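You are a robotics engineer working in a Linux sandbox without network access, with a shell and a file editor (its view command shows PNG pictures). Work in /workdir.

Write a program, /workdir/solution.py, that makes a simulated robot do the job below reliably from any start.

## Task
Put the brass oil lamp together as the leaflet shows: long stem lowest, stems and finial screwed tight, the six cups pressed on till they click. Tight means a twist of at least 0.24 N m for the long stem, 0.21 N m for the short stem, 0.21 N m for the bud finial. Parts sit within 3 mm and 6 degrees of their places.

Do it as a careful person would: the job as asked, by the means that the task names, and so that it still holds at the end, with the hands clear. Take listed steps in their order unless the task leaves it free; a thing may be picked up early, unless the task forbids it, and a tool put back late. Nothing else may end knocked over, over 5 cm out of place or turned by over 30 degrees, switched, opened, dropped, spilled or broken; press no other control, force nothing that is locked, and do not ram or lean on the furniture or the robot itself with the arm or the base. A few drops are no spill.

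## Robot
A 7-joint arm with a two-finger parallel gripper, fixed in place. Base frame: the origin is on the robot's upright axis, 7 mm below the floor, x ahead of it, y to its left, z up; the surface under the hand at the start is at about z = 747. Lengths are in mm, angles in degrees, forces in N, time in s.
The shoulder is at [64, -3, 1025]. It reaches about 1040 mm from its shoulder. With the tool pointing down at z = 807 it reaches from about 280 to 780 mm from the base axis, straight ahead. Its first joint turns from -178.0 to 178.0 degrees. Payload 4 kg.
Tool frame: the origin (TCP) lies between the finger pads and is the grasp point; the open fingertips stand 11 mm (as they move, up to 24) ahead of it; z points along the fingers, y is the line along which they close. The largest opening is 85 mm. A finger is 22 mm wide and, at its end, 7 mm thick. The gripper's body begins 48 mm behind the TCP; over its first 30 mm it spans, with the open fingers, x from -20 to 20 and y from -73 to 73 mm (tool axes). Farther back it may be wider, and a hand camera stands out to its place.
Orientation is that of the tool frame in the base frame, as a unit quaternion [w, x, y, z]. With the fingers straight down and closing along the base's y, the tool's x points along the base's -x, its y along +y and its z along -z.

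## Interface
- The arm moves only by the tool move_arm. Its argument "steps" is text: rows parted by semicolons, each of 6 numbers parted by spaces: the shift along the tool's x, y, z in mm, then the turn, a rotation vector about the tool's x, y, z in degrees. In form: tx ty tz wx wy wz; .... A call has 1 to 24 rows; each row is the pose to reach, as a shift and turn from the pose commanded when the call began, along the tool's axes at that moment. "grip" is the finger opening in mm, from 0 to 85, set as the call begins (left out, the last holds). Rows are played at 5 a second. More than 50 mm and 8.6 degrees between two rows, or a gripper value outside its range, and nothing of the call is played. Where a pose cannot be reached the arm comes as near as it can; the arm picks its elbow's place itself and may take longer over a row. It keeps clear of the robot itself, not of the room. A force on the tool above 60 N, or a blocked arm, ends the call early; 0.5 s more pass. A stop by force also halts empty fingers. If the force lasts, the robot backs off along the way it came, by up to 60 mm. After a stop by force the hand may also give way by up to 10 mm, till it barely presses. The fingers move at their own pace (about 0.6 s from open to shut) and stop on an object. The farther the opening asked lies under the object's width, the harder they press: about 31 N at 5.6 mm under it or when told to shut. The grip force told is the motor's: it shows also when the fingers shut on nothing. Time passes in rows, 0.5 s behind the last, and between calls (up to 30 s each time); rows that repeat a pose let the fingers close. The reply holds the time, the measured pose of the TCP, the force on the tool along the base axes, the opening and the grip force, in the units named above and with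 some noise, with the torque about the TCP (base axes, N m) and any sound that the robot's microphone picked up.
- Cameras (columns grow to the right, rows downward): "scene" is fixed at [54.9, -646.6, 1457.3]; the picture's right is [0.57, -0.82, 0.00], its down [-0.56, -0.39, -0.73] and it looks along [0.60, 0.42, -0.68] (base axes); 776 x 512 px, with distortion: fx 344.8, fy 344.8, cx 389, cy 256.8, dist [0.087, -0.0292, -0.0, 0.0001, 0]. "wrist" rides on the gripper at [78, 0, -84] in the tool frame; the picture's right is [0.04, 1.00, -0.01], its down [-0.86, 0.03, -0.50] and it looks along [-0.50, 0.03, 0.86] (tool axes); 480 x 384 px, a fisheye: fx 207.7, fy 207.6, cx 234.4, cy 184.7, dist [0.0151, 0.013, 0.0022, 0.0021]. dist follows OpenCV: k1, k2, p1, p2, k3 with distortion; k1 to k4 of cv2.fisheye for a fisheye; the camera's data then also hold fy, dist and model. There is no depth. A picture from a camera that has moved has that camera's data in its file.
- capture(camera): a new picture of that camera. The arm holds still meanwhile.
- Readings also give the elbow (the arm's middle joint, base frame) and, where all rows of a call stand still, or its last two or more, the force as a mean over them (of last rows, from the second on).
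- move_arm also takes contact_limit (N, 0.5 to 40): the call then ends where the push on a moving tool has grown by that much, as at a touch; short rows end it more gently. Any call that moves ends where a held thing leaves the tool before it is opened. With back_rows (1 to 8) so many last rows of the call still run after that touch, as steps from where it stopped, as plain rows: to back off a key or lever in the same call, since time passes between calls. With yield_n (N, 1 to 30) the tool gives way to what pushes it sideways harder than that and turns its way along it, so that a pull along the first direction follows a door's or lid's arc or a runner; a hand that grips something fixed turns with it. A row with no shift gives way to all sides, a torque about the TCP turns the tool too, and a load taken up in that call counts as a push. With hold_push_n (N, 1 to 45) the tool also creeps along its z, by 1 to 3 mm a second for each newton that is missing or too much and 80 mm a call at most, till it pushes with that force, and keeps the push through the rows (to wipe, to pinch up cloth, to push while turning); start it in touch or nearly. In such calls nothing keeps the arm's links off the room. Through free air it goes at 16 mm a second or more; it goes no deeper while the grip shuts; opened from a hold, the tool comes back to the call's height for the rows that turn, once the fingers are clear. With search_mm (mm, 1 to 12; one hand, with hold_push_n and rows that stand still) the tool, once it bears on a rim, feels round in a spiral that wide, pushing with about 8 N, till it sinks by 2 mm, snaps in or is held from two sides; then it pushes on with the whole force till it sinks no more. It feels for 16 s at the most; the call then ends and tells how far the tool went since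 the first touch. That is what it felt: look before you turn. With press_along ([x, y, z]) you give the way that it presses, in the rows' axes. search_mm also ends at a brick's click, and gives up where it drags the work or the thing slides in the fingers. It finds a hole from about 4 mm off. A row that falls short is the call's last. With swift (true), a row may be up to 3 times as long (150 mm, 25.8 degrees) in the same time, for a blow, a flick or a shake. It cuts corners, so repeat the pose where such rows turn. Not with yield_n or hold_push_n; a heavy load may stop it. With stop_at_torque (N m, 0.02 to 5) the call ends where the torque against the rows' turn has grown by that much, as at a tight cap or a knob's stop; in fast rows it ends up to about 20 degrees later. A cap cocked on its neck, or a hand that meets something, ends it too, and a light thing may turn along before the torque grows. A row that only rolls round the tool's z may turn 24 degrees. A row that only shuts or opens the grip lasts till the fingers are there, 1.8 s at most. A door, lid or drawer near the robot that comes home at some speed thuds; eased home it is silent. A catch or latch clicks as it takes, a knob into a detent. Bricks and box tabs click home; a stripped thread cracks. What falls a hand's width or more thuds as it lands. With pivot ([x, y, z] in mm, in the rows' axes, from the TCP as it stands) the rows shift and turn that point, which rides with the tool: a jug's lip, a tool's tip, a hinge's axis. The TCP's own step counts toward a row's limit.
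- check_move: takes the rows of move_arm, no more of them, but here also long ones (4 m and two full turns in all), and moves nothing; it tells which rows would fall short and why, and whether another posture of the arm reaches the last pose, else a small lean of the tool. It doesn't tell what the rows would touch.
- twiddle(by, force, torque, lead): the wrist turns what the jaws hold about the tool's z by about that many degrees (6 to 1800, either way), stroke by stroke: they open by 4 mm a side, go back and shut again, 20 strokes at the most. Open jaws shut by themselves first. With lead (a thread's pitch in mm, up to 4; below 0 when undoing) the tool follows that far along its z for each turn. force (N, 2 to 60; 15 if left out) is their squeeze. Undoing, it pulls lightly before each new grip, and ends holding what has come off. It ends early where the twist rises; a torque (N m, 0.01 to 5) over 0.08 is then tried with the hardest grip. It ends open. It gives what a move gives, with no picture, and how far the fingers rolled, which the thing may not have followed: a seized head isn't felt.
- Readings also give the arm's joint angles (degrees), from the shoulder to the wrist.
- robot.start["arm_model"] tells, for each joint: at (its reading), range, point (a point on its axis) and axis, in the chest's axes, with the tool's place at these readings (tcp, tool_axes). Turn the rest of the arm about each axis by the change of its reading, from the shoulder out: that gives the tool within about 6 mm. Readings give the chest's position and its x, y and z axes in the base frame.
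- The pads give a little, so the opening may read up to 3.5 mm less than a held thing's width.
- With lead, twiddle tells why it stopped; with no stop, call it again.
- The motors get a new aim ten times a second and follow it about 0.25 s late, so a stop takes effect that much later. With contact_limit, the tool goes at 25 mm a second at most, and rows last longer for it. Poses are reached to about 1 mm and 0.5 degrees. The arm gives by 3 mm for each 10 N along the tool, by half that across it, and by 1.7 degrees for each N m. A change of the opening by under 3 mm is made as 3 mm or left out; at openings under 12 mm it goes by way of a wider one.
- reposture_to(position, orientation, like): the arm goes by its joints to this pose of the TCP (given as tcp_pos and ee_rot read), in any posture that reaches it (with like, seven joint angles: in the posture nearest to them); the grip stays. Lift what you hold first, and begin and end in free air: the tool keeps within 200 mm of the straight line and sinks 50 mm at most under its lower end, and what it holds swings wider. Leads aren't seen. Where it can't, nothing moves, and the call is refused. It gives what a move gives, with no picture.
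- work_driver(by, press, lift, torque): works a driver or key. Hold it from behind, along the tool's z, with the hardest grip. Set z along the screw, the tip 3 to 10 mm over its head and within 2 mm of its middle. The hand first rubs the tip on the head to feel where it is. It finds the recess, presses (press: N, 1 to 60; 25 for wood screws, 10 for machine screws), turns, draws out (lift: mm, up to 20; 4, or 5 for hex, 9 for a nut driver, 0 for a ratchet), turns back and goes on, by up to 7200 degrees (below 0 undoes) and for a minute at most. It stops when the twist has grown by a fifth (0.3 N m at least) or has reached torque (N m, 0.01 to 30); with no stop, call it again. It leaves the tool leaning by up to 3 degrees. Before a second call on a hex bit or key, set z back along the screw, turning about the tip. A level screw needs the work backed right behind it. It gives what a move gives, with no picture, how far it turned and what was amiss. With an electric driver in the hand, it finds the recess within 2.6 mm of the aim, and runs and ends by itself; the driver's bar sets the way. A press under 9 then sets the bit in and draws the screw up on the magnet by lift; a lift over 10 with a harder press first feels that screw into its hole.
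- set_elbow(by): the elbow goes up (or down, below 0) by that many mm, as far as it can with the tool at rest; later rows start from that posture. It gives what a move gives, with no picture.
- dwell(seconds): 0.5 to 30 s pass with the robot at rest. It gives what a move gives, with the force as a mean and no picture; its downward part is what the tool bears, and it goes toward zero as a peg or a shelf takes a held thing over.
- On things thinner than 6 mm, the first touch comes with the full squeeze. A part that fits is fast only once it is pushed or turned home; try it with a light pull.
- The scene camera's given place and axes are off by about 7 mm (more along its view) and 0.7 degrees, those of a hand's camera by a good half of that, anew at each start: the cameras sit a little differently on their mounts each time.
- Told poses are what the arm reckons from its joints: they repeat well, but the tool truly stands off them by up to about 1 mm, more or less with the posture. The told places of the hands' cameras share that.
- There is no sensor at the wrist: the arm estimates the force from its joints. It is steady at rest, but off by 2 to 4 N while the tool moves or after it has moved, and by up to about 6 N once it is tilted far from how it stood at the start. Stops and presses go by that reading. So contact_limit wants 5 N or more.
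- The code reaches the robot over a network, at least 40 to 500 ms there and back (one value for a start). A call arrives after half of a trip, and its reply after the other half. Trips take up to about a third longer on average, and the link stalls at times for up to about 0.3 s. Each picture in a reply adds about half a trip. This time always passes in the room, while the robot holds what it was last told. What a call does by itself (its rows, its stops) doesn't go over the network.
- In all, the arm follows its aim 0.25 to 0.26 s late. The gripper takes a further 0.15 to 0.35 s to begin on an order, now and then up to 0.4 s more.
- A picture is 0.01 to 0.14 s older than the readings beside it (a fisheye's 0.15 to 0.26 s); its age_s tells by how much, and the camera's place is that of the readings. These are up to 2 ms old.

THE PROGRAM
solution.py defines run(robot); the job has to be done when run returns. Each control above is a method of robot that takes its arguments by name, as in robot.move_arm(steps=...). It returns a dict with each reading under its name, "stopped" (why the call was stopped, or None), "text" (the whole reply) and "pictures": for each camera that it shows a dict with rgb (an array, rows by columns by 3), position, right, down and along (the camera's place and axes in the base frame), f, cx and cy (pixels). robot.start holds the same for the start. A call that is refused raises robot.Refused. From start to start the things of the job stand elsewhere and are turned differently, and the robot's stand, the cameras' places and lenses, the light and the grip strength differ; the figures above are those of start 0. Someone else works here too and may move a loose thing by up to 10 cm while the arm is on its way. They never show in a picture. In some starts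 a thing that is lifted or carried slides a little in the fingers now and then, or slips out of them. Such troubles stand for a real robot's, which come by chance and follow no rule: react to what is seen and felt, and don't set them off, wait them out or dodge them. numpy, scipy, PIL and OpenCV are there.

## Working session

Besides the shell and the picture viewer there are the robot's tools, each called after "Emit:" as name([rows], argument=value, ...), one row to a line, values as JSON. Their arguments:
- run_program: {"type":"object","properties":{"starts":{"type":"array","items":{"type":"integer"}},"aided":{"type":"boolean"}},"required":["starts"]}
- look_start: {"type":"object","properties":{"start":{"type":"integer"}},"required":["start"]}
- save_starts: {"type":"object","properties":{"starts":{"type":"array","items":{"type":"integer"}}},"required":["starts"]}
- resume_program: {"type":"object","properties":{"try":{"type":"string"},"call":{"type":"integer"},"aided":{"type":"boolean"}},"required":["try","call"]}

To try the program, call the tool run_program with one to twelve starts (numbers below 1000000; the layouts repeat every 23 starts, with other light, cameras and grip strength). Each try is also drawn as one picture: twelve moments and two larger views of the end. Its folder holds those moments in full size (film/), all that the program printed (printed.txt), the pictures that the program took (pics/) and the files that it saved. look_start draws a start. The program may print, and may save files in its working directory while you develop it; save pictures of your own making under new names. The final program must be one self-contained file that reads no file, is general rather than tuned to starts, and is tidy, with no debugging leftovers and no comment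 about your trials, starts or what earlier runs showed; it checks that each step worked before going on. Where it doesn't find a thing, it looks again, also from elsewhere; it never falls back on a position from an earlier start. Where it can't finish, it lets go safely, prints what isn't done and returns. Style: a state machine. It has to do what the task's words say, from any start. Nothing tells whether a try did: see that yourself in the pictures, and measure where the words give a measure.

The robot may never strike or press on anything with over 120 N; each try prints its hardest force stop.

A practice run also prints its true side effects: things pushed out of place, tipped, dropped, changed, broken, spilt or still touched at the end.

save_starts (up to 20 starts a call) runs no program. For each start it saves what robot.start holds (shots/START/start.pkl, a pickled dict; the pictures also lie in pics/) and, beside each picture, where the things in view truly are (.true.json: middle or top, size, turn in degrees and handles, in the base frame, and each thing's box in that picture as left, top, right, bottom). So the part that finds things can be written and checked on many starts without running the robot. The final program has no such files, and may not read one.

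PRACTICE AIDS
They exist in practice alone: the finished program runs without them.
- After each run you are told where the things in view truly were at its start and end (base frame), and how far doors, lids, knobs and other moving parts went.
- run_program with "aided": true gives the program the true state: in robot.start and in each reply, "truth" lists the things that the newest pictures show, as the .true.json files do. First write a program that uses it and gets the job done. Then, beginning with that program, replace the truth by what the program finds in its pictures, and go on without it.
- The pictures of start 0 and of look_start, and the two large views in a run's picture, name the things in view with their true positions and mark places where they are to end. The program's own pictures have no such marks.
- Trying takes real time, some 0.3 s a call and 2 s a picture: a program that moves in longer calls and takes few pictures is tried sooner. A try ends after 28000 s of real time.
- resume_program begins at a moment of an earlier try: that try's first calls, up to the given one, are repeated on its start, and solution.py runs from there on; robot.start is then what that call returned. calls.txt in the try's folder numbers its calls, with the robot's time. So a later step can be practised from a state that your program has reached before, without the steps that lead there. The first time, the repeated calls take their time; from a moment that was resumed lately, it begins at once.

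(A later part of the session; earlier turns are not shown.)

```bash
cd /workdir; cat src/f_job.py
```

```text
# --------------------------------------------------------------------------- the job

class State(Enum):
    FIND_FOOT = auto()
    SURVEY = auto()
    CHOOSE = auto()
    PICK = auto()
    SLIDE = auto()
    SET_DOWN = auto()
    ALIGN = auto()
    INSERT = auto()
    SCREW = auto()
    REGRIP = auto()
    PRESS = auto()
    LET_GO = auto()
    INSPECT = auto()
    RECOVER = auto()
    WITHDRAW = auto()
    END = auto()


@dataclass
class Held:
    """A part in the fingers, with its pose in the tool frame."""
    part: Part
    in_hand: Pose
    grasp: Grasp


class Job:
    """The state machine: each state is the method of its name, which returns the next state."""

    MOST_TROUBLES, MOST_PICKS, MOST_SLIDES = 30, 90, 6
    SWEEP = ((-32, 430, 15), (-28, 600, 28), (0, 600, 28), (28, 600, 28), (32, 430, 15), (0, 400, 12))
    ROUND_THE_FOOT = ((0, 30, 140, 10), (0, 0, 130, 70), (-120, 0, 130, 50), (-90, 28, 155, 10),
                      (-90, 0, 220, 70), (90, 0, 220, 70), (90, 28, 155, 10), (120, 0, 130, 50))
    SEARCH = ((0, 0), (2.6, 0), (2.6, 180), (0, 0), (2.6, 60), (2.6, 240), (2.6, 120), (2.6, 300), (5, 0), (0, 0),
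              *((5, angle) for angle in (180, 30, 210, 330, 150, 60, 240, 300, 120, 90, 270)))

    def __init__(self, robot):
        self.robot, self.arm, self.eye = robot, Arm(robot), Eye(table_guess=745.0)
        self.bench = Bench(self.eye)
        self.plan = Planner(self.arm, self.bench)
        self.to_stack = list(STACK)
        self.shoulder_height = FOOT.height - STUD_LENGTH    # where the next part of the stack comes to sit
        self.free_pegs = []                                 # in the lamp's frame
        self.cups_left, self.picks, self.slides = CUP_COUNT, 0, 0
        self.faults = []
        self.table_bearing = self.lamp_site = self.last_seen = self.given_up_on = None
        self.target = self.held = self.seat = None
        self.untight = None                                 # the hold on a part that is on its thread, not yet tight
        self.fitting = self.lamp_in_doubt = False

    def run(self):
        state, troubles = State.FIND_FOOT, 0
        while state is not State.END:
            try:
                state = getattr(self, state.name.lower())()
            except (Trouble, self.robot.Refused) as trouble:
                print(f"{state.name}: {trouble}")
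                troubles += 1
                if state is State.WITHDRAW:
                    state = State.END
                else:
                    state = State.RECOVER if troubles < self.MOST_TROUBLES else State.WITHDRAW
        undone = [f"the {kind.name} is not on" for kind in self.to_stack] + self.faults
        undone += [f"the {self.untight.part.kind.name} is not tight"] if self.untight else []
        undone += [f"{self.cups_left} of the cups are not on"] * (self.cups_left > 0)
        print("Not done: " + "; ".join(undone) if undone else "The lamp is put together.")

    # ---- looking and moving

    def look(self):
        picture = self.robot.capture(camera="wrist")["pictures"]["wrist"]
        view = View(picture, self.eye.seat, self.arm.tool, self.arm.opening)
        self.bench.forget_moved(view, self.held and self.held.part)
        return view

    def cross(self, goal, opening=None):
        self.arm.raise_elbow()
        way = self.plan.way(goal, opening or self.arm.opening, self.held)
        self.arm.go(*way, step=30.0 if self.held else 45.0, **({"grip": float(opening)} if opening else {}))

    def unwind(self):
        """Lifts the hand over everything, and there brings the arm back to its plain posture."""
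        arm, height = self.arm, max(self.eye.top(self.bench.lamp)[2] + 90, self.eye.table + 330)
        for _ in range(12):
            with suppress(OutOfReach, self.robot.Refused):
                out, yaw = arm.outward(arm.aim.pos), bearing(arm.aim.rot[:, 0]) - arm.last_joint
                if arm.aim.pos[2] < height - 10:
                    self.cross(arm.drawn_in(Pose(at_height(arm.aim.pos, height), tool_turn(yaw))))
                arm.repose(Pose(at_height(arm.shoulder + 630 * heading(out), self.eye.table + 500), tool_turn(out, 60)))
                return
        raise Trouble("the arm does not come back to its plain posture")

    def travel(self, goal, opening=None):
        """Goes to the goal over what stands about; if the arm gets contorted on the way, comes anew from above."""
        with suppress(OutOfReach):
            self.cross(goal, opening)
            if not self.arm.contorted:
                return
        self.unwind()
        self.cross(goal, opening)

    def sweep(self, direction, height=240.0):
        """Poses from which the wrist camera sees the table on both sides of that direction."""
        return [self.arm.drawn_in(Pose(at_height(self.arm.shoulder + reach * heading(direction + aside),
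                                                 self.eye.table + height), tool_turn(direction + aside, lean)))
                for aside, reach, lean in self.SWEEP]

    def looks_from(self, poses):
        views = []
        for pose in poses:
            if self.lamp_site is None:
                self.arm.go(pose)
            else:
                self.travel(pose, 85)
            views.append(self.look())
        return views

    def overhead(self, place, yaw=0.0):
        """A pose clear of the lamp's top from which the camera looks down on that place."""
        yaw += self.arm.outward(place)
        height = self.eye.table + 150
        if level_distance(place, self.bench.lamp.pos) < 280:
            height = max(height, self.eye.top(self.bench.lamp)[2] + 45)
        place = place - 40 * heading(yaw)
        place += max(330 - self.arm.range_of(place), 0) * heading(self.arm.outward(place))
        return self.arm.drawn_in(Pose(at_height(place, height), tool_turn(yaw)))

    def round_about(self, place, radius):
        """Poses from which the camera looks down on that place from four sides."""
        out = self.arm.outward(place)
        return [self.overhead(place + (radius + 60 * (side == 180)) * heading(out + side), yaw)
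                for side, yaw in ((-90, -50), (0, 0), (90, 50), (180, 0))]

    def missing(self):
        """The kinds of the parts that are still needed and whose places are not known."""
        kinds = self.to_stack + [CUP] * self.cups_left
        for part in self.bench.loose:
            kinds.remove(part.kind)
        return kinds

    def holds(self, grasp):
        return abs(self.arm.opening + 1 - grasp.width) < 4.5

    def carries(self):
        return self.held is not None and self.held.part is not self.bench.lamp and self.holds(self.held.grasp)

    def release(self):
        """Opens the fingers and lifts them clear of the part."""
        self.arm.grip(self.arm.opening + 11)
        self.held = None
        self.arm.rise(max(self.plan.hover(self.arm.aim, self.target).pos[2] - self.arm.aim.pos[2], 10))

    def lose(self, part):
        """Gives up the part's place, so that it is looked for near the hand."""
        self.bench.forget(part)
        self.last_seen = self.arm.tool.pos
        self.lamp_in_doubt |= part is self.bench.lamp

    # ---- states

    def find_foot(self):
        """Finds the kit, and measures table, kit and camera from views all round the foot."""
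        arm, eye, bench = self.arm, self.eye, self.bench
        scene = View(self.robot.capture(camera="scene")["pictures"]["scene"], np.zeros(6))
        directions = [arm.outward(place) for place, _ in TableMap([scene], eye.table + 15).lumps(20)[:1]]
        for direction in [*directions, 0, -50, 50]:
            poses = self.sweep(direction)
            arm.repose(poses[0])
            views = self.looks_from(poses)
            if bench.find_foot(views):
                break
        else:
            raise Trouble("the lamp foot was not found")
        out, foot = arm.outward(bench.lamp.pos), bench.lamp.pos
        views += self.looks_from(
            arm.drawn_in(Pose(foot - back * heading(out + yaw) - 30 * bool(yaw) * heading(out) + height * UP,
                              tool_turn(out + yaw, lean))) for yaw, lean, height, back in self.ROUND_THE_FOOT)
        if not bench.find_foot(views):
            raise Trouble("the views of the lamp foot do not agree")
        bench.find(views, self.missing())
        eye.fit(views, bench.others(), (4, 2), calibrate=True)
        bench.chart(views, out)
        self.table_bearing = out
        self.lamp_site = self.plan.lamp_site()
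        return State.CHOOSE

    def survey(self):
        """Looks for the lamp and for missing parts: near where one was lost, all over the table, round the lamp."""
        bench = self.bench
        height = max(240.0, bench.lamp.kind.height * self.eye.scale + 50)
        rounds = [self.sweep(self.table_bearing + aside, height) for aside in (0, 16, -16)]
        rounds.insert(1, self.round_about(bench.lamp.pos, 110))
        if self.last_seen is not None and not self.lamp_in_doubt:
            rounds.insert(0, self.round_about(self.last_seen, 45))
        for poses in rounds:
            views = self.looks_from(poses)
            self.lamp_in_doubt = self.lamp_in_doubt and not bench.refind_lamp(views)
            if self.last_seen is not None:
                for part in bench.loose:
                    if level_distance(part.pos, self.last_seen) < 150 and not bench.follow(views, part):
                        bench.forget(part)
                self.last_seen = None
            bench.find(views, self.missing(), fallen=True)
            if not self.lamp_in_doubt and not self.missing():
                break
        self.given_up_on = self.missing()
        if self.lamp_in_doubt:
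            raise Trouble("the lamp was not found")
        return State.CHOOSE

    def choose(self):
        """Decides which part to take next, and whether to fit it or only to set it down elsewhere."""
        bench, plan, lamp = self.bench, self.plan, self.bench.lamp
        if self.lamp_in_doubt or (self.missing() and self.missing() != self.given_up_on):
            return State.SURVEY
        if self.untight:
            return State.REGRIP
        if not self.to_stack and not self.cups_left:
            return State.INSPECT
        due = self.to_stack[0] if self.to_stack else CUP
        if level_distance(lamp.pos, self.lamp_site) < 25 or lamp.kind is not FOOT or self.slides == self.MOST_SLIDES:
            self.lamp_site = lamp.pos
        to_shift = [part for part in bench.loose
                    if RING in self.to_stack and plan.hindrance(part.kind, part.pos, self.lamp_site) > 0]
        to_shift += [lamp] * (self.lamp_site is not lamp.pos)
        to_shift += [part for part in bench.loose
                     if (part.kind is due or due is SHORT) and not to_shift and not plan.straight(part)]
        to_fit = [part for part in bench.loose if part.kind is due]
        to_fit.sort(key=lambda part: level_distance(part.pos, lamp.pos))
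        if not to_shift and not to_fit:
            print(f"No {due.name} was found.")
            return State.WITHDRAW
        self.target, self.fitting = (to_shift + to_fit)[0], not to_shift
        self.picks += 1
        return State.PICK if self.picks <= self.MOST_PICKS else State.WITHDRAW

    def pick(self):
        """Hovers over the part till a close look shows it where it is expected, then takes it."""
        arm, eye, plan, part = self.arm, self.eye, self.plan, self.target
        for _ in range(4):
            grasp, expected = plan.grasp(part), eye.skin([part])
            self.travel(plan.hover(grasp.pose, part), grasp.opening)
            if not self.bench.follow([self.look()], part) or part not in self.bench.others():
                raise Trouble(f"the {part.kind.name} is no longer in its place")
            shifts = eye.skin([part]) - expected
            if np.linalg.norm(shifts, axis=1).max() < 4:
                break
        pose = grasp.pose.shifted(shifts.mean(0))
        arm.settle(plan.hover(pose, part).shifted(-12 * UP))
        if arm.creep(pose.pos[2], step=5.0):
            if arm.tool.pos[2] > pose.pos[2] + 5:
                raise Trouble(f"the fingers met something on their way down to the {part.kind.name}")
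            arm.go(arm.aim.shifted(1.5 * UP))
        arm.grip(0)
        if grasp.rough:
            grasp.width = max(arm.opening, 10)
        if not self.holds(grasp):
            raise Trouble(f"the fingers shut to {arm.opening} mm on the {part.kind.name}")
        if not grasp.rough:
            self.measure_hold(part)
        self.held = Held(part, arm.tool.inverse() @ part.pose, grasp)
        if part is self.bench.lamp:
            return State.SLIDE
        arm.rise(25, step=13.0)
        if not grasp.rough and not self.holds(grasp):
            raise Trouble(f"the {part.kind.name} did not come up")
        return State.ALIGN if self.fitting and pose.rot[2, 2] < -0.999 else State.SET_DOWN

    def measure_hold(self, part):
        """Finds where the fingers have pushed the part as they shut."""
        eye, tool = self.eye, self.arm.tool
        across = tool.rot[:, 1]
        centred = part.pose.shifted(across * (across @ (tool.pos - eye.points(part, part.grip.height * UP))))
        part.pose, view = centred, self.look()
        eye.fit([view], [part], (6, 3, 1.5), (3, 0, 0, 0, 0, 0), Pose(part.pos, turn((bearing(across) + 90) * UP)))
        if level_distance(part.pos, centred.pos) > 6 or eye.absent(view, part, 0.2):
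            raise Trouble(f"the {part.kind.name} does not sit well between the fingers")
        if not part.kind.hole:
            part.pose = centred.shifted((part.pos - centred.pos) / 2)

    def slide(self):
        """Slides the foot to the lamp's site, bearing as much of its weight as the outstretched arm can."""
        arm, foot = self.arm, self.held.part
        self.slides += 1
        swing = turn((arm.outward(self.lamp_site) - arm.outward(foot.pos)) * UP)
        goal = Pose(self.lamp_site, swing @ foot.pose.rot) @ self.held.in_hand.inverse()
        for pose in (arm.aim.shifted(7 * UP), goal.shifted(7 * UP), goal):
            arm.glide(pose)
        foot.pose = Pose(self.lamp_site)
        self.release()
        if not self.bench.follow([self.look()], foot):
            raise Trouble("the lamp foot did not come along")
        return State.CHOOSE

    def check_hold(self, view):
        """Looks whether the part still sits in the fingers as it did; if not, measures how it sits now."""
        eye, held, tool = self.eye, self.held, self.arm.tool
        part, before = held.part, tool @ held.in_hand
        part.pose = before
        covers = self.bench.covers([view], self.bench.others(part))
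        eye.fit([view], [part], (6, 3, 1.5), spread=(3, 0, 0, 0, 0, 0), about=tool, covers=covers)
        firm = np.linalg.norm(part.pos - before.pos) < 4 and not eye.absent(view, part, 0.15)
        part.pose = before
        if not firm:
            eye.fit([view], [part], (8, 4, 2, 1.5), spread=(0.3, 0, 3, 0, 2, 0), about=tool, covers=covers)
            held.in_hand = tool.inverse() @ part.pose
        return firm

    def set_down(self):
        """Stands the held part on free cloth; one that cannot be stood up yet is laid with its bottom outward."""
        arm, plan, held, part = self.arm, self.plan, self.held, self.held.part
        part.pose = arm.aim @ held.in_hand
        place = plan.free_place(part, self.lamp_site, upright=held.grasp.rest[2, 2] > 0.99)
        target, outward = self.bench.resting(part.kind, place, held.grasp.rest), heading(arm.outward(place))
        for height in (35, 14):
            goal = plan.placing(held, target.pose, lambda pose: -20 * (pose @ held.in_hand).rot[:, 2] @ outward)
            self.travel(goal.shifted(height * UP))
            if height > 14 and not held.grasp.rough:
                self.check_hold(self.look())
        if not arm.creep(goal.pos[2] - 14):
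            raise Trouble(f"the {part.kind.name} did not touch the table")
        part.pose = goal @ held.in_hand
        self.release()
        if target.tilt > 1:
            self.lose(part)
        return State.CHOOSE

    def align(self):
        """Looks down on the lamp and at the held part, then brings the part over its stud or peg."""
        arm, eye, lamp, held = self.arm, self.eye, self.bench.lamp, self.held
        yaw = arm.outward(lamp.pos)
        yaw += np.clip(wrap(bearing(lamp.pos - arm.aim.pos) - yaw), -100, 100)
        height = max(eye.top(lamp)[2] + 25, eye.table + 130) + held.in_hand.pos[2]
        self.travel(arm.drawn_in(Pose(at_height(lamp.pos - 95 * heading(yaw), height), tool_turn(yaw))))
        view = self.look()
        if not self.bench.follow([view], lamp, [Part(held.part.kind, arm.tool @ held.in_hand)]):
            raise Trouble("the lamp is no longer in its place")
        if not self.check_hold(view):
            print(f"The {held.part.kind.name} has slid in the fingers; taking it anew.")
            return State.SET_DOWN
        if held.part.kind is CUP:
            self.seat = max(self.free_pegs, key=lambda peg: level_distance(eye.points(lamp, peg), arm.shoulder))
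            tip = at_height(self.seat, self.seat[2] + PEG_TOP - PEG_FOOT)
        else:
            self.seat, tip = (0, 0, self.shoulder_height), lamp.kind.height * UP
        rot = held.part.pose.rot
        goal = self.plan.placing(held, Pose(eye.points(lamp, tip), turn(turn_onto(rot[:, 2], UP)) @ rot))
        self.travel(goal.shifted(28 * UP))
        arm.settle(goal.shifted(11 * UP))
        return State.INSERT

    def seat_height(self):
        """The TCP's height when the held part is home."""
        aim = self.arm.aim
        return self.eye.points(self.bench.lamp, self.seat)[2] + aim.pos[2] - (aim @ self.held.in_hand).pos[2]

    def insert(self):
        """Lowers the part over its stud or peg; where it lands on top, tries again a little to the side."""
        arm, kind = self.arm, self.held.part.kind
        over, home, highest = arm.aim, self.seat_height(), -np.inf
        arm.clicked = False
        for radius, angle in self.SEARCH:
            if arm.aim is not over:
                arm.go(Pose(at_height(arm.aim.pos, over.pos[2]), arm.aim.rot))
                arm.go(over.shifted(radius * over.rot @ heading(angle)))
            height = arm.work_down(home - 9)
            highest = max(highest, height)
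            if not self.carries() or height < home - 5:
                raise Trouble(f"the {kind.name} did not meet the lamp")
            if kind.twist:
                arm.press(10)
                arm.roll(80)
                arm.ease()
                on = arm.is_held_down()
            elif kind is CUP:
                on = arm.clicked or height < max(home + 3.3, highest - 3.5)
            else:
                on = height < home + 12
            if on:
                self.held.part.pose = arm.tool @ self.held.in_hand
                return State.SCREW if kind.twist else State.PRESS if kind is CUP else State.LET_GO
        raise Trouble(f"the {kind.name} would not go on")

    def tighten(self, torque):
        """Twists the part up to that torque while pushing the lamp onto the cloth; returns the twist that it took."""
        arm = self.arm
        arm.go(Pose(arm.aim.pos, tool_turn(arm.outward(arm.aim.pos) + np.clip(arm.last_joint, -90, 90))))
        unloaded, twists = np.mean([arm.roll(3) for _ in range(4)]), [0.0, 0.0]
        arm.grip(0)
        arm.press(15)
        while len(twists) < 18 and np.mean(twists[-3:]) < torque:
            twists.append(arm.roll(3) - unloaded)
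        arm.ease()
        return np.convolve(twists, np.ones(3) / 3).max()

    def screw(self):
        """Runs the part down its thread till the twist rises, then tightens it."""
        arm, part = self.arm, self.held.part
        self.untight = self.held
        to_go = (arm.tool.pos[2] - self.seat_height()) / PITCH * 360
        enough, twist = 1.45 * part.kind.twist, 0.0
        for _ in range(9):
            arm.grip(self.held.grasp.width + 8)
            arm.raise_elbow()
            arm.settle(Pose(at_height(part.pos, arm.tool.pos[2]), tool_turn(arm.outward(part.pos) + arm.WIND_UP)))
            stopped = arm.twiddle(float(np.clip(to_go + 200, 360, 800)), 1.4 * part.kind.twist)
            to_go -= 800
            if stopped or to_go < -200:
                earlier, twist = twist, self.tighten(2.5 * part.kind.twist)
                if twist > enough and (stopped or earlier > enough):
                    print(f"The {part.kind.name} took a twist of {twist:.2f} N m.")
                    break
        else:
            self.faults.append(f"the {part.kind.name} did not come tight")
        self.untight = None
        return State.LET_GO

    def regrip(self):
        """Puts the fingers round the lamp's top part again, to go on screwing it."""
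        arm, lamp, held = self.arm, self.bench.lamp, self.untight
        self.target, held.part.pose = lamp, Pose(self.eye.points(lamp, self.seat) + 2 * UP)
        pose = Pose(held.part.pos + held.in_hand.pos[2] * UP, tool_turn(arm.outward(lamp.pos)))
        self.travel(self.plan.hover(pose, lamp), held.grasp.opening)
        arm.settle(self.plan.hover(pose, lamp))
        if arm.creep(pose.pos[2], step=5.0):
            raise Trouble(f"the fingers met something on their way down to the {held.part.kind.name}")
        self.held = held
        return State.SCREW

    def press(self):
        """Presses the cup home till it clicks; if it slides in the fingers, with the shut fingers in its bowl."""
        arm, cup = self.arm, self.held.part
        arm.press(52, give=3)
        arm.ease()
        if arm.clicked:
            return State.LET_GO
        cup.pose = Pose(at_height(cup.pos, self.eye.points(self.bench.lamp, self.seat)[2]))
        over = Pose(self.eye.top(cup) + (fingertip(0) + 10) * UP, tool_turn(bearing(arm.aim.rot[:, 0])))
        arm.grip(arm.opening + 10)
        arm.go(over)
        arm.grip(0)
        for force in (52, 57):
            if not arm.clicked:
                if not arm.creep(over.pos[2] - 36):
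                    raise Trouble("the cup has come off its peg")
                arm.press(force)
                arm.ease()
                arm.go(over)
        if not arm.clicked:
            self.faults.append("a cup did not click")
        return State.LET_GO

    def count_in(self, part):
        """Counts the part to the lamp."""
        lamp = self.bench.lamp
        spin = bearing((lamp.pose.inverse() @ part.pose).rot[:, 0])
        pose = Pose(np.array(self.seat, float), turn(spin * UP))
        lamp.kind = lamp.kind.joined(part.kind, pose)
        self.bench.forget(part)
        if part.kind is CUP:
            self.free_pegs.remove(self.seat)
            self.cups_left -= 1
        else:
            self.to_stack.remove(part.kind)
            self.shoulder_height += part.kind.height - STUD_LENGTH * bool(part.kind.twist)
        if part.kind is RING:
            self.free_pegs = [tuple(pose.to_outer(PEG_CIRCLE * heading(a) + PEG_FOOT * UP)) for a in range(0, 360, 60)]

    def let_go(self):
        """Takes the hand off the fitted part; after screwing, looks how the lamp stands now."""
        lamp, part = self.bench.lamp, self.held.part
        if part is self.target:
            self.count_in(part)
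        self.release()
        if part.kind.twist:
            self.travel(self.overhead(lamp.pos))
            self.arm.raise_elbow()
            self.lamp_in_doubt = not self.bench.follow([self.look()], lamp)
        return State.CHOOSE

    def inspect(self):
        """Looks whether the lamp shows all its parts."""
        lamp = self.bench.lamp
        views = self.looks_from([self.overhead(lamp.pos + aside * heading(self.arm.outward(lamp.pos) + 90))
                                 for aside in (-130, 130)])
        if not self.bench.refind_lamp(views):
            self.faults.append("the lamp does not look as it should")
        return State.WITHDRAW

    def recover(self):
        """Sets down what is still held, or lets go and looks where things are now."""
        arm = self.arm
        if self.lamp_site is None:
            return State.FIND_FOOT
        arm.ease()
        if self.held and self.untight:
            return State.LET_GO
        if self.carries() and not arm.is_held_down():
            self.lamp_in_doubt = True
            arm.creep(arm.aim.pos[2] + 35, step=5.0, force=12.0)
            return State.SET_DOWN
        if self.target:
            self.lose(self.target)
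            self.release()
        return State.SURVEY

    def withdraw(self):
        """Ends with an empty hand, well clear of everything."""
        if self.carries() and not self.arm.is_held_down():
            try:
                self.set_down()
            except Trouble:
                self.arm.creep(self.eye.table + 20, step=5.0)
        if self.held:
            self.release()
        if self.lamp_site is not None:
            self.travel(self.sweep(self.table_bearing, self.bench.lamp.kind.height * self.eye.scale + 90)[-1], 85)
        return State.END


def run(robot):
    Job(robot).run()
```

```bash
cd /workdir; cat src/c_arm.py; cat src/e_plan.py
```

```text
# --------------------------------------------------------------------------- the arm

FINGERS_DOWN = np.diag([1.0, -1.0, -1.0])


class Trouble(Exception):
    """A step did not go as planned."""


class OutOfReach(Trouble):
    """The arm fell short of a pose."""


def tool_turn(yaw, lean=0.0):
    """The tool's axes with its camera side to `yaw` and its fingers leaning out that way."""
    return turn(lean * heading(yaw - 90)) @ turn(yaw * UP) @ FINGERS_DOWN


class Arm:
    """Moves the tool to poses in the base frame, elbow up. `aim` is the commanded pose."""

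    LINK_RADIUS = 46.0
    WIND_UP = 90.0      # the wrist turns back so far before a twiddle, to have room for the strokes
    SIDE_GIVE = 0.14    # under a push the tool gives outward by this share of its upward give

    def __init__(self, robot):
        self.robot, self.reading = robot, robot.start
        model = robot.start["arm_model"]
        joints = np.array(model["point"]) + robot.start["chest position"]
        self.shoulder = at_height(joints[0], joints[1][2])
        self.upper_arm, self.forearm = np.linalg.norm(joints[[3, 5]] - joints[[1, 3]], axis=1)
        self.hand_length = np.linalg.norm(np.array(model["tcp"]) - model["point"][5])
        self.aim, self.clicked = self.tool, False

    @property
    def tool(self):
        w, x, y, z = self.reading["ee_rot"]
        return Pose(np.array(self.reading["tcp_pos"], float), Rotation.from_quat([x, y, z, w]).as_matrix())

    @property
    def opening(self):
        return min(self.reading["opening"], 85.0)

    @property
    def force(self):
        return np.array(self.reading.get("mean force", self.reading["contact_force"]))

    @property
    def twist(self):
        return self.reading["ft_torque"][2]

    @property
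    def last_joint(self):
        return self.reading["joint angles"][6]

    @property
    def elbow_sag(self):
        return self.elbow(self.tool)[2] - self.reading["elbow"][2]

    @property
    def contorted(self):
        """Tells whether the elbow has sunk far or the wrist has flipped over."""
        return self.elbow_sag > 150 or (self.tool.rot[2, 2] < -0.99 and abs(self.reading["joint angles"][4]) > 90)

    def outward(self, point):
        return bearing(point - self.shoulder)

    def range_of(self, point):
        return level_distance(point, self.shoulder)

    def wrist(self, pose):
        return pose.pos - self.hand_length * pose.rot[:, 2]

    def elbow(self, pose):
        way = self.wrist(pose) - self.shoulder
        length = np.linalg.norm(way)
        along = min((length ** 2 + self.upper_arm ** 2 - self.forearm ** 2) / (2 * length), self.upper_arm)
        across = unit(UP - way * way[2] / length ** 2)
        return self.shoulder + along * way / length + np.sqrt(self.upper_arm ** 2 - along ** 2) * across

    def reaches(self, pose, spare=14.0):
        wrist = self.wrist(pose)
        return (self.range_of(wrist) > 250 + spare
                and np.linalg.norm(wrist - self.shoulder) < self.upper_arm + self.forearm - spare
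                and np.dot(unit(wrist - self.elbow(pose)), pose.rot[:, 2]) > spare / 100 - 0.45)

    def skews(self, pose):
        """Tells whether the hand bends mostly sideways from the forearm, so that the wrist may flip over."""
        side, fingers = heading(self.outward(self.wrist(pose)) + 90), pose.rot[:, 2]
        inward = np.cross(side, unit(self.wrist(pose) - self.elbow(pose)))
        return abs(fingers @ side) > 0.25 and fingers @ inward < 0.35

    def drawn_in(self, pose):
        """The pose, brought toward the robot as far as the arm needs to reach it."""
        while not self.reaches(pose) and self.range_of(pose.pos) > 400:
            pose = pose.shifted(-5 * heading(self.outward(pose.pos)))
        return pose

    def link_clearance(self, pose, points):
        """Least distance between the forearm and the points."""
        elbow, wrist = self.elbow(pose), self.wrist(pose)
        along = np.clip((points - elbow) @ (wrist - elbow) / self.forearm ** 2, 0, 1)
        gaps = np.linalg.norm(points - elbow - along[:, None] * (wrist - elbow), axis=1)
        return gaps.min(initial=999) - self.LINK_RADIUS

    def coordinates(self, pose):
        """Range, bearing and height of a pose; then its lean and yaw from the outward direction."""
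        out = self.outward(pose.pos)
        rot = turn(-out * UP) @ pose.rot
        lean = turn_onto(-UP, rot[:, 2])
        return np.array([self.range_of(pose.pos), out, pose.pos[2], *lean[:2], bearing((turn(-lean) @ rot)[:, 0])])

    def yaw(self, pose):
        return self.coordinates(pose)[5]

    def path(self, goals, step):
        """Poses from the aim by way of the goals, rolling the way round that the last joint allows."""
        here, poses = self.coordinates(self.aim), []
        here[5] = self.last_joint + wrap(here[5] - self.last_joint)
        for goal in goals:
            way = self.coordinates(goal) - here
            if abs(here[5] + wrap(way[5])) < max(185, abs(here[5]) + 5):
                way[5] = wrap(way[5])
            length = np.linalg.norm([way[0], np.radians(way[1]) * (here[0] + max(way[0], 0)), way[2]])
            swing = np.radians(abs(way[1])) * max(np.hypot(*here[3:5]), np.hypot(*(here + way)[3:5]))
            angle = abs(way[1] + way[5]) + np.hypot(*way[3:5]) + swing
            count = int(np.ceil(max(length / step, angle / 8.0, 1)))
            for reach, out, z, lean_x, lean_y, yaw in np.linspace(here, here + way, count + 1)[1:]:
                poses.append(Pose(at_height(self.shoulder + reach * heading(out), z),
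                                  turn(out * UP) @ turn([lean_x, lean_y, 0]) @ turn(yaw * UP) @ FINGERS_DOWN))
            here = here + way
            poses += [goal] * int(length > 20)
        return poses

    def play(self, poses, **options):
        """Runs through the poses; tells whether it came to their end."""
        for first in range(0, len(poses), 24):
            batch, begun = poses[first:first + 24], self.aim
            rows = [begun.inverse() @ pose for pose in batch]
            steps = "; ".join(" ".join(f"{v:.3f}" for v in (*row.pos, *turn_vector(row.rot))) for row in rows)
            self.reading = self.robot.move_arm(steps=steps, **options)
            self.aim, stop = batch[-1], self.reading["stopped"]
            self.clicked |= bool(re.search("heard.*(snap|click)", self.reading["text"]))
            if stop and "on the row's line" in stop:
                way = unit(batch[-1].pos - begun.pos)
                self.aim = begun.shifted(way * np.dot(self.tool.pos - begun.pos, way))
                return False
            if stop or "out of reach" in self.reading["text"]:
                self.aim = self.tool
                if stop and "as was asked" in stop:
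                    return False
                raise Trouble(stop) if stop else OutOfReach("a pose was out of the arm's reach")
        return True

    def go(self, *goals, step=40.0, **options):
        """Moves through free air by way of the goals, and corrects the aim by the measured pose."""
        self.play(self.path(goals, step), **options)
        tool, aim = self.tool, self.aim
        self.aim = Pose((tool.pos + aim.pos) / 2, turn(turn_vector(tool.rot @ aim.rot.T) / 2) @ aim.rot)

    def settle(self, goal, step=15.0):
        for _ in range(3):
            self.go(goal, step=step)
            if np.linalg.norm((goal.pos - self.tool.pos) * [1, 1, 0.5]) < 0.7:
                return

    def rise(self, by, step=20.0):
        self.go(self.drawn_in(self.aim.shifted(by * UP)), step=step)

    def creep(self, to, step=2.5, force=7.0):
        """Goes slowly to that height; tells whether something was touched on the way."""
        return not self.play(self.path([Pose(at_height(self.aim.pos, to), self.aim.rot)], step), contact_limit=force)

    def work_down(self, to):
        """Lowers what is held till it bears, and stirs it as long as that lets it sink; returns the TCP's height."""
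        for _ in range(3):
            if not self.creep(to):
                break
            height, pushed = self.tool.pos[2], self.aim.shifted(-3.5 * UP)
            self.play([pushed.shifted(1.1 * heading(side)) for side in range(0, 360, 60)] + [pushed])
            self.ease()
            if self.tool.pos[2] > height - 1.2:
                break
        return self.tool.pos[2]

    def glide(self, goal):
        """Moves slowly along a straight line."""
        begun, way = self.aim, self.aim.inverse() @ goal
        shares = np.linspace(0, 1, int(np.linalg.norm(way.pos) / 12) + 3)[1:]
        self.play([begun @ Pose(share * way.pos, turn(share * turn_vector(way.rot))) for share in shares])

    def roll(self, by, step=8):
        """Turns the tool the way that screws in, following the thread; returns the twist against it."""
        angles = np.linspace(0, by, int(np.ceil(by / step)) + 1)[1:]
        self.play([self.aim @ Pose(PITCH * angle / 360 * UP, turn(angle * UP)) for angle in angles])
        return self.twist

    def press(self, force, give=8.0):
        """Builds up a push straight down till that force, that much give or a click; tells whether it clicked."""
        lowest = self.tool.pos[2] - give
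        for _ in range(14):
            push = self.force
            if push[2] > force - 3 or self.clicked or self.tool.pos[2] < lowest:
                break
            depth = np.clip((force - push[2]) / 2, 1, 5)
            shift = 0.1 * push * [1, 1, 0] - depth * (UP + self.SIDE_GIVE * heading(self.outward(self.aim.pos)))
            self.play([self.aim.shifted(shift / 2), self.aim.shifted(shift)])
        return self.clicked

    def is_held_down(self):
        """Tells by a light pull whether what the fingers hold is fast."""
        aim, height = self.aim, self.tool.pos[2]
        self.play([aim.shifted(3 * UP)] * 2)
        fast = self.tool.pos[2] < height + 1.5
        self.play([aim])
        return fast

    def ease(self):
        """Takes all load off the tool by aiming at where it is."""
        self.play(self.path([self.tool], 6.0))

    def grip(self, opening):
        self.play([self.aim] * 2, grip=float(np.clip(opening, 0, 85)))

    def twiddle(self, by, torque):
        """Screws in what is between the jaws; tells whether the twist rose to the torque."""
        self.reading = self.robot.twiddle(by=by, torque=torque, lead=PITCH)
        self.aim = self.tool
        if self.opening < 5:
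            raise Trouble("the part is no longer between the jaws")
        return "rose to the torque" in (self.reading["stopped"] or "")

    def raise_elbow(self):
        if self.elbow_sag > 15 and self.tool.rot[2, 2] < -0.99:
            self.reading = self.robot.set_elbow(by=float(self.elbow_sag))

    def repose(self, goal):
        x, y, z, w = Rotation.from_matrix(goal.rot).as_quat()
        like = [self.outward(goal.pos), 25, 0, 90, 0, 60, float(self.yaw(goal))]
        self.reading = self.robot.reposture_to(position=goal.pos.tolist(), like=like,
                                               orientation=[float(v) for v in (w, x, y, z)])
        self.aim = self.tool


# --------------------------------------------------------------------------- planning

@dataclass
class Grasp:
    pose: Pose
    width: float        # of the part between the pads
    rest: np.ndarray    # how the part is turned when it is set down from this grasp
    rough: bool         # the part may swing round as the fingers shut

    @property
    def opening(self):
        return min(self.width + 15, 85.0)


class Planner:
    """Chooses grasps, free places and ways that keep the arm and what it holds clear of the rest."""

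    LAMP_RANGE = (410.0, 520.0)     # from the shoulder, so that all round and over the lamp is in reach
    PART_RANGE = (400.0, 660.0)     # where the hand can take a part straight from above
    LYING_RANGE = (520.0, 680.0)    # where it can lean both ways, to stand a part up
    LAMP_ROOM = 155.0               # radius that the finished lamp and a hand beside it need
    MARGIN = 20.0
    BACK_LEAN = -42.0               # the farthest that the hand leans with its camera toward the table

    def __init__(self, arm, bench):
        self.arm, self.bench, self.eye = arm, bench, bench.eye

    def clearance(self, tool, opening, points):
        return min(hand_clearance(tool, opening, points), self.arm.link_clearance(tool, points))

    def headroom(self, tool, opening):
        """How high the gripper's body and the camera are over the table."""
        return tool.to_outer(box_corners(hand_boxes(opening)[6:]))[..., 2].min() - self.eye.table

    @staticmethod
    def reach_round(point, width, bite, room, rot):
        """The pose with that point between the pads, in by `bite` unless the fingers would sink over `room` below it."""
        slope, steepness = abs(rot[2, 0]), -rot[2, 2]
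        aside = np.clip(6 - (room - 11 * slope) / steepness, 0, 6)
        bite = min(bite, (room - (11 - aside) * slope) / steepness)
        return Pose(point + rot @ [aside, 0, bite - fingertip(width)], rot)

    def grasps(self, part):
        """The ways to take the part, each with how well it is liked."""
        eye, grip, axis = self.eye, part.grip, part.pose.rot[:, 2]
        point, width = eye.points(part, grip.height * UP), grip.width * eye.scale
        bite, room = abs(grip.height - np.array([grip.fingertips, grip.floor])) * eye.scale
        yaws, upright = self.arm.outward(point) + np.arange(-180, 180, 15), np.eye(3)
        if part.upturned:
            for yaw, lean in product(yaws, (0, 20, 40, 50)):
                pose = self.reach_round(point, width, bite, room, tool_turn(yaw, lean))
                yield lean / 3, Grasp(pose, width, tool_turn(yaw, self.BACK_LEAN) @ pose.rot.T @ part.pose.rot, False)
        elif part.lying:
            for side, lean in product((0, 180), (0, 15, 30, 40, 50, 55)):
                pose = self.reach_round(point, width, bite, point[2] - eye.table - 2.5,
                                        tool_turn(bearing(-axis) + side, lean))
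                if side == 0 and lean - part.tilt > self.BACK_LEAN:
                    yield -abs(lean - 0.55 * part.tilt) / 3, Grasp(pose, width, upright, False)
                else:
                    yield -17 - lean / 10 - side / 60, Grasp(pose, width, part.pose.rot, False)
            middle = eye.middle(part)
            for yaw, lean in product(yaws, (0, 20, 35, 50)):
                across = (eye.skin([part]) - middle) @ heading(yaw + 90)
                point, width = middle + (across.min() + across.max()) / 2 * heading(yaw + 90), np.ptp(across)
                if width < 80:
                    pose = self.reach_round(point, width, 20, middle[2] - eye.table - 2.5, tool_turn(yaw, lean))
                    skew = abs(wrap(yaw - bearing(axis), 90))
                    yield -24 - lean / 10 - skew / 8, Grasp(pose, width, part.pose.rot, True)
        else:
            slant = Pose(point, turn(turn_onto(UP, axis)))
            for yaw, lean in product(yaws[3:-2], (0, 12, 20, 25, 30, 35, 40, 45, 50, 55)):
                pose = slant @ self.reach_round(np.zeros(3), width, bite, room, tool_turn(yaw, lean))
                yield -lean / 3 - 4 * (lean > 0), Grasp(pose, width, upright, False)

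    def grasp(self, part):
        """The best way to take the part: straight from above where there is reach and room for that."""
        arm, points, best, best_rating = self.arm, self.bench.obstacles(part), None, -np.inf
        for liking, grasp in sorted(self.grasps(part), key=lambda pair: -pair[0]):
            pose, lean = grasp.pose, np.linalg.norm(turn_onto(-UP, grasp.pose.rot[:, 2]))
            if (liking + 12 > best_rating and arm.reaches(pose) and arm.reaches(self.hover(pose, part))
                    and self.headroom(pose, grasp.opening) > 6):
                room = min(self.clearance(pose.shifted(z * UP), grasp.opening, points) for z in (0, 20, 40, 60))
                strain = 20 * arm.skews(pose) + 6 * (not arm.reaches(pose, 14 + 0.6 * lean)) + abs(arm.yaw(pose)) / 60
                rating = min(room, 12) + 6 * min(room - 3, 0) + liking - strain
                if rating > best_rating and room > -8:
                    best, best_rating = grasp, rating
        if best is None:
            raise Trouble(f"the {part.kind.name} is out of reach")
        return best

    def hover(self, grasp, part):
        """The pose over the grasp in which the fingertips are clear of the part's top."""
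        return Pose(at_height(grasp.pos, self.eye.skin([part])[:, 2].max() + 42), grasp.rot)

    def straight(self, part):
        """Tells whether the part stands where it can be taken straight from above."""
        return part.tilt < 1 and self.grasp(part).pose.rot[2, 2] < -0.999

    def placing(self, held, target, liking=lambda pose: 0.0):
        """The best tool pose that holds the part at the target, spun about the upright as needed."""
        arm, points, rated = self.arm, self.bench.obstacles(held.part), []
        middle = self.eye.middle(Part(held.part.kind, target))
        for spin in range(0, 360, 6):
            pose = Pose(middle, turn(spin * UP)) @ target.shifted(-middle) @ held.in_hand.inverse()
            if arm.reaches(pose) and arm.reaches(pose.shifted(40 * UP)) and self.headroom(pose, arm.opening) > 4:
                room = min(self.clearance(pose.shifted(z * UP), arm.opening + 10, points) for z in (-7, 20, 45, 90))
                rated.append((min(room, 12) + liking(pose) - abs(arm.yaw(pose)) / 150, pose))
        if not rated:
            raise Trouble(f"the place for the {held.part.kind.name} is out of reach")
        return max(rated, key=lambda pair: pair[0])[1]

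    def hindrance(self, kind, place, site):
        """How far a part at that place reaches into the foot's way to the site, or into the lamp's room there."""
        foot, scale = self.bench.lamp.pos[:2], self.eye.scale
        place, way = place[..., :2] - foot, site[..., :2] - foot
        along = np.clip((place * way).sum(-1) / ((way * way).sum(-1) + 1e-9), 0, 1)
        in_the_way = (FOOT.radius + kind.radius) * scale + 10 - np.linalg.norm(place - along[..., None] * way, axis=-1)
        room = 0 if kind in (PAN, LONG, RING) else self.LAMP_ROOM * scale
        return np.maximum(in_the_way, room - np.linalg.norm(place - way, axis=-1))

    def best_spot(self, costs, radius, ranges):
        """The spot of least cost within the ranges that has that radius of cloth round it."""
        spots, room = self.bench.spots, self.bench.spot_room
        reach = np.linalg.norm((spots - self.arm.shoulder)[:, :2], axis=1)
        costs = (costs + 100 * np.abs(reach - np.clip(reach, *ranges))
                 + 40 * np.maximum(radius - room, 0) + 4 * np.maximum(radius + 50 - room, 0))
        return at_height(spots[np.argmin(costs)], self.eye.table)

    def lamp_site(self):
        """Where to build the lamp: a place to which the foot slides with the fewest parts set aside."""
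        spots = self.bench.spots
        costs = 0.3 * np.linalg.norm(spots - self.bench.lamp.pos, axis=1)
        for part in self.bench.loose:
            costs += (100 if self.straight(part) else 20) * (self.hindrance(part.kind, part.pos, spots) > -5)
        return self.best_spot(costs, self.LAMP_ROOM * self.eye.scale, self.LAMP_RANGE)

    def free_place(self, part, lamp_site, upright):
        """A place near the part where it is clear of the other parts and of the lamp."""
        spots, scale = self.bench.spots, self.eye.scale
        radius = part.spread * scale + (35 if upright else 55)
        lack = 2 * np.maximum(self.hindrance(part.kind, spots, lamp_site) + 35, 0)
        for other in self.bench.others(part):
            gaps = np.linalg.norm((spots - self.eye.middle(other))[:, :2], axis=1) - other.spread * scale
            lack += np.maximum(radius - gaps, 0)
        costs = np.linalg.norm((spots - part.pos)[:, :2], axis=1) + 30 * lack
        return self.best_spot(costs, radius, self.PART_RANGE if upright else self.LYING_RANGE)

    def way(self, goal, opening, held=None):
        """Corners of a way to the goal that goes over what stands about, no higher than need be.

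        An end that lies under the lamp's branches is left or reached from the side.
        """
        arm, start = self.arm, self.arm.aim
        points = self.bench.obstacles(held and held.part)
        tree = cKDTree(points)

        def room(pose):
            gap = self.clearance(pose, opening, points)
            if held:
                load = (pose @ held.in_hand).to_outer(self.eye.scale * held.part.kind.skin[::2])
                gap = min(gap, tree.query(load, distance_upper_bound=40)[0].min())
            return gap

        def clear(pose):
            margin = min(self.MARGIN, *(least + level_distance(pose.pos, end) / 3 for end, least in ends))
            return arm.reaches(pose, spare=4) and self.headroom(pose, opening) > 8 and room(pose) >= margin

        ends = [(end.pos, min(room(end) - 3, 8)) for end in (start, goal)]
        for offsets in ((0, 0), (0, 60), (60, 0), (0, 120), (120, 0), (90, 90)):
            first, last = (arm.drawn_in(end.shifted(offset * heading(bearing(end.pos - self.bench.lamp.pos))))
                           for end, offset in zip((start, goal), offsets))
            for z in np.arange(min(start.pos[2], goal.pos[2]), self.eye.table + 420, 15):
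                raised = [arm.drawn_in(Pose(at_height(end.pos, z), end.rot)) for end in (first, last) if z > end.pos[2]]
                corners = [first] * (offsets[0] > 0) + raised + [last] * (offsets[1] > 0) + [goal]
                if all(map(clear, arm.path(corners, 15))):
                    return corners
        raise Trouble("there is no clear way")
```

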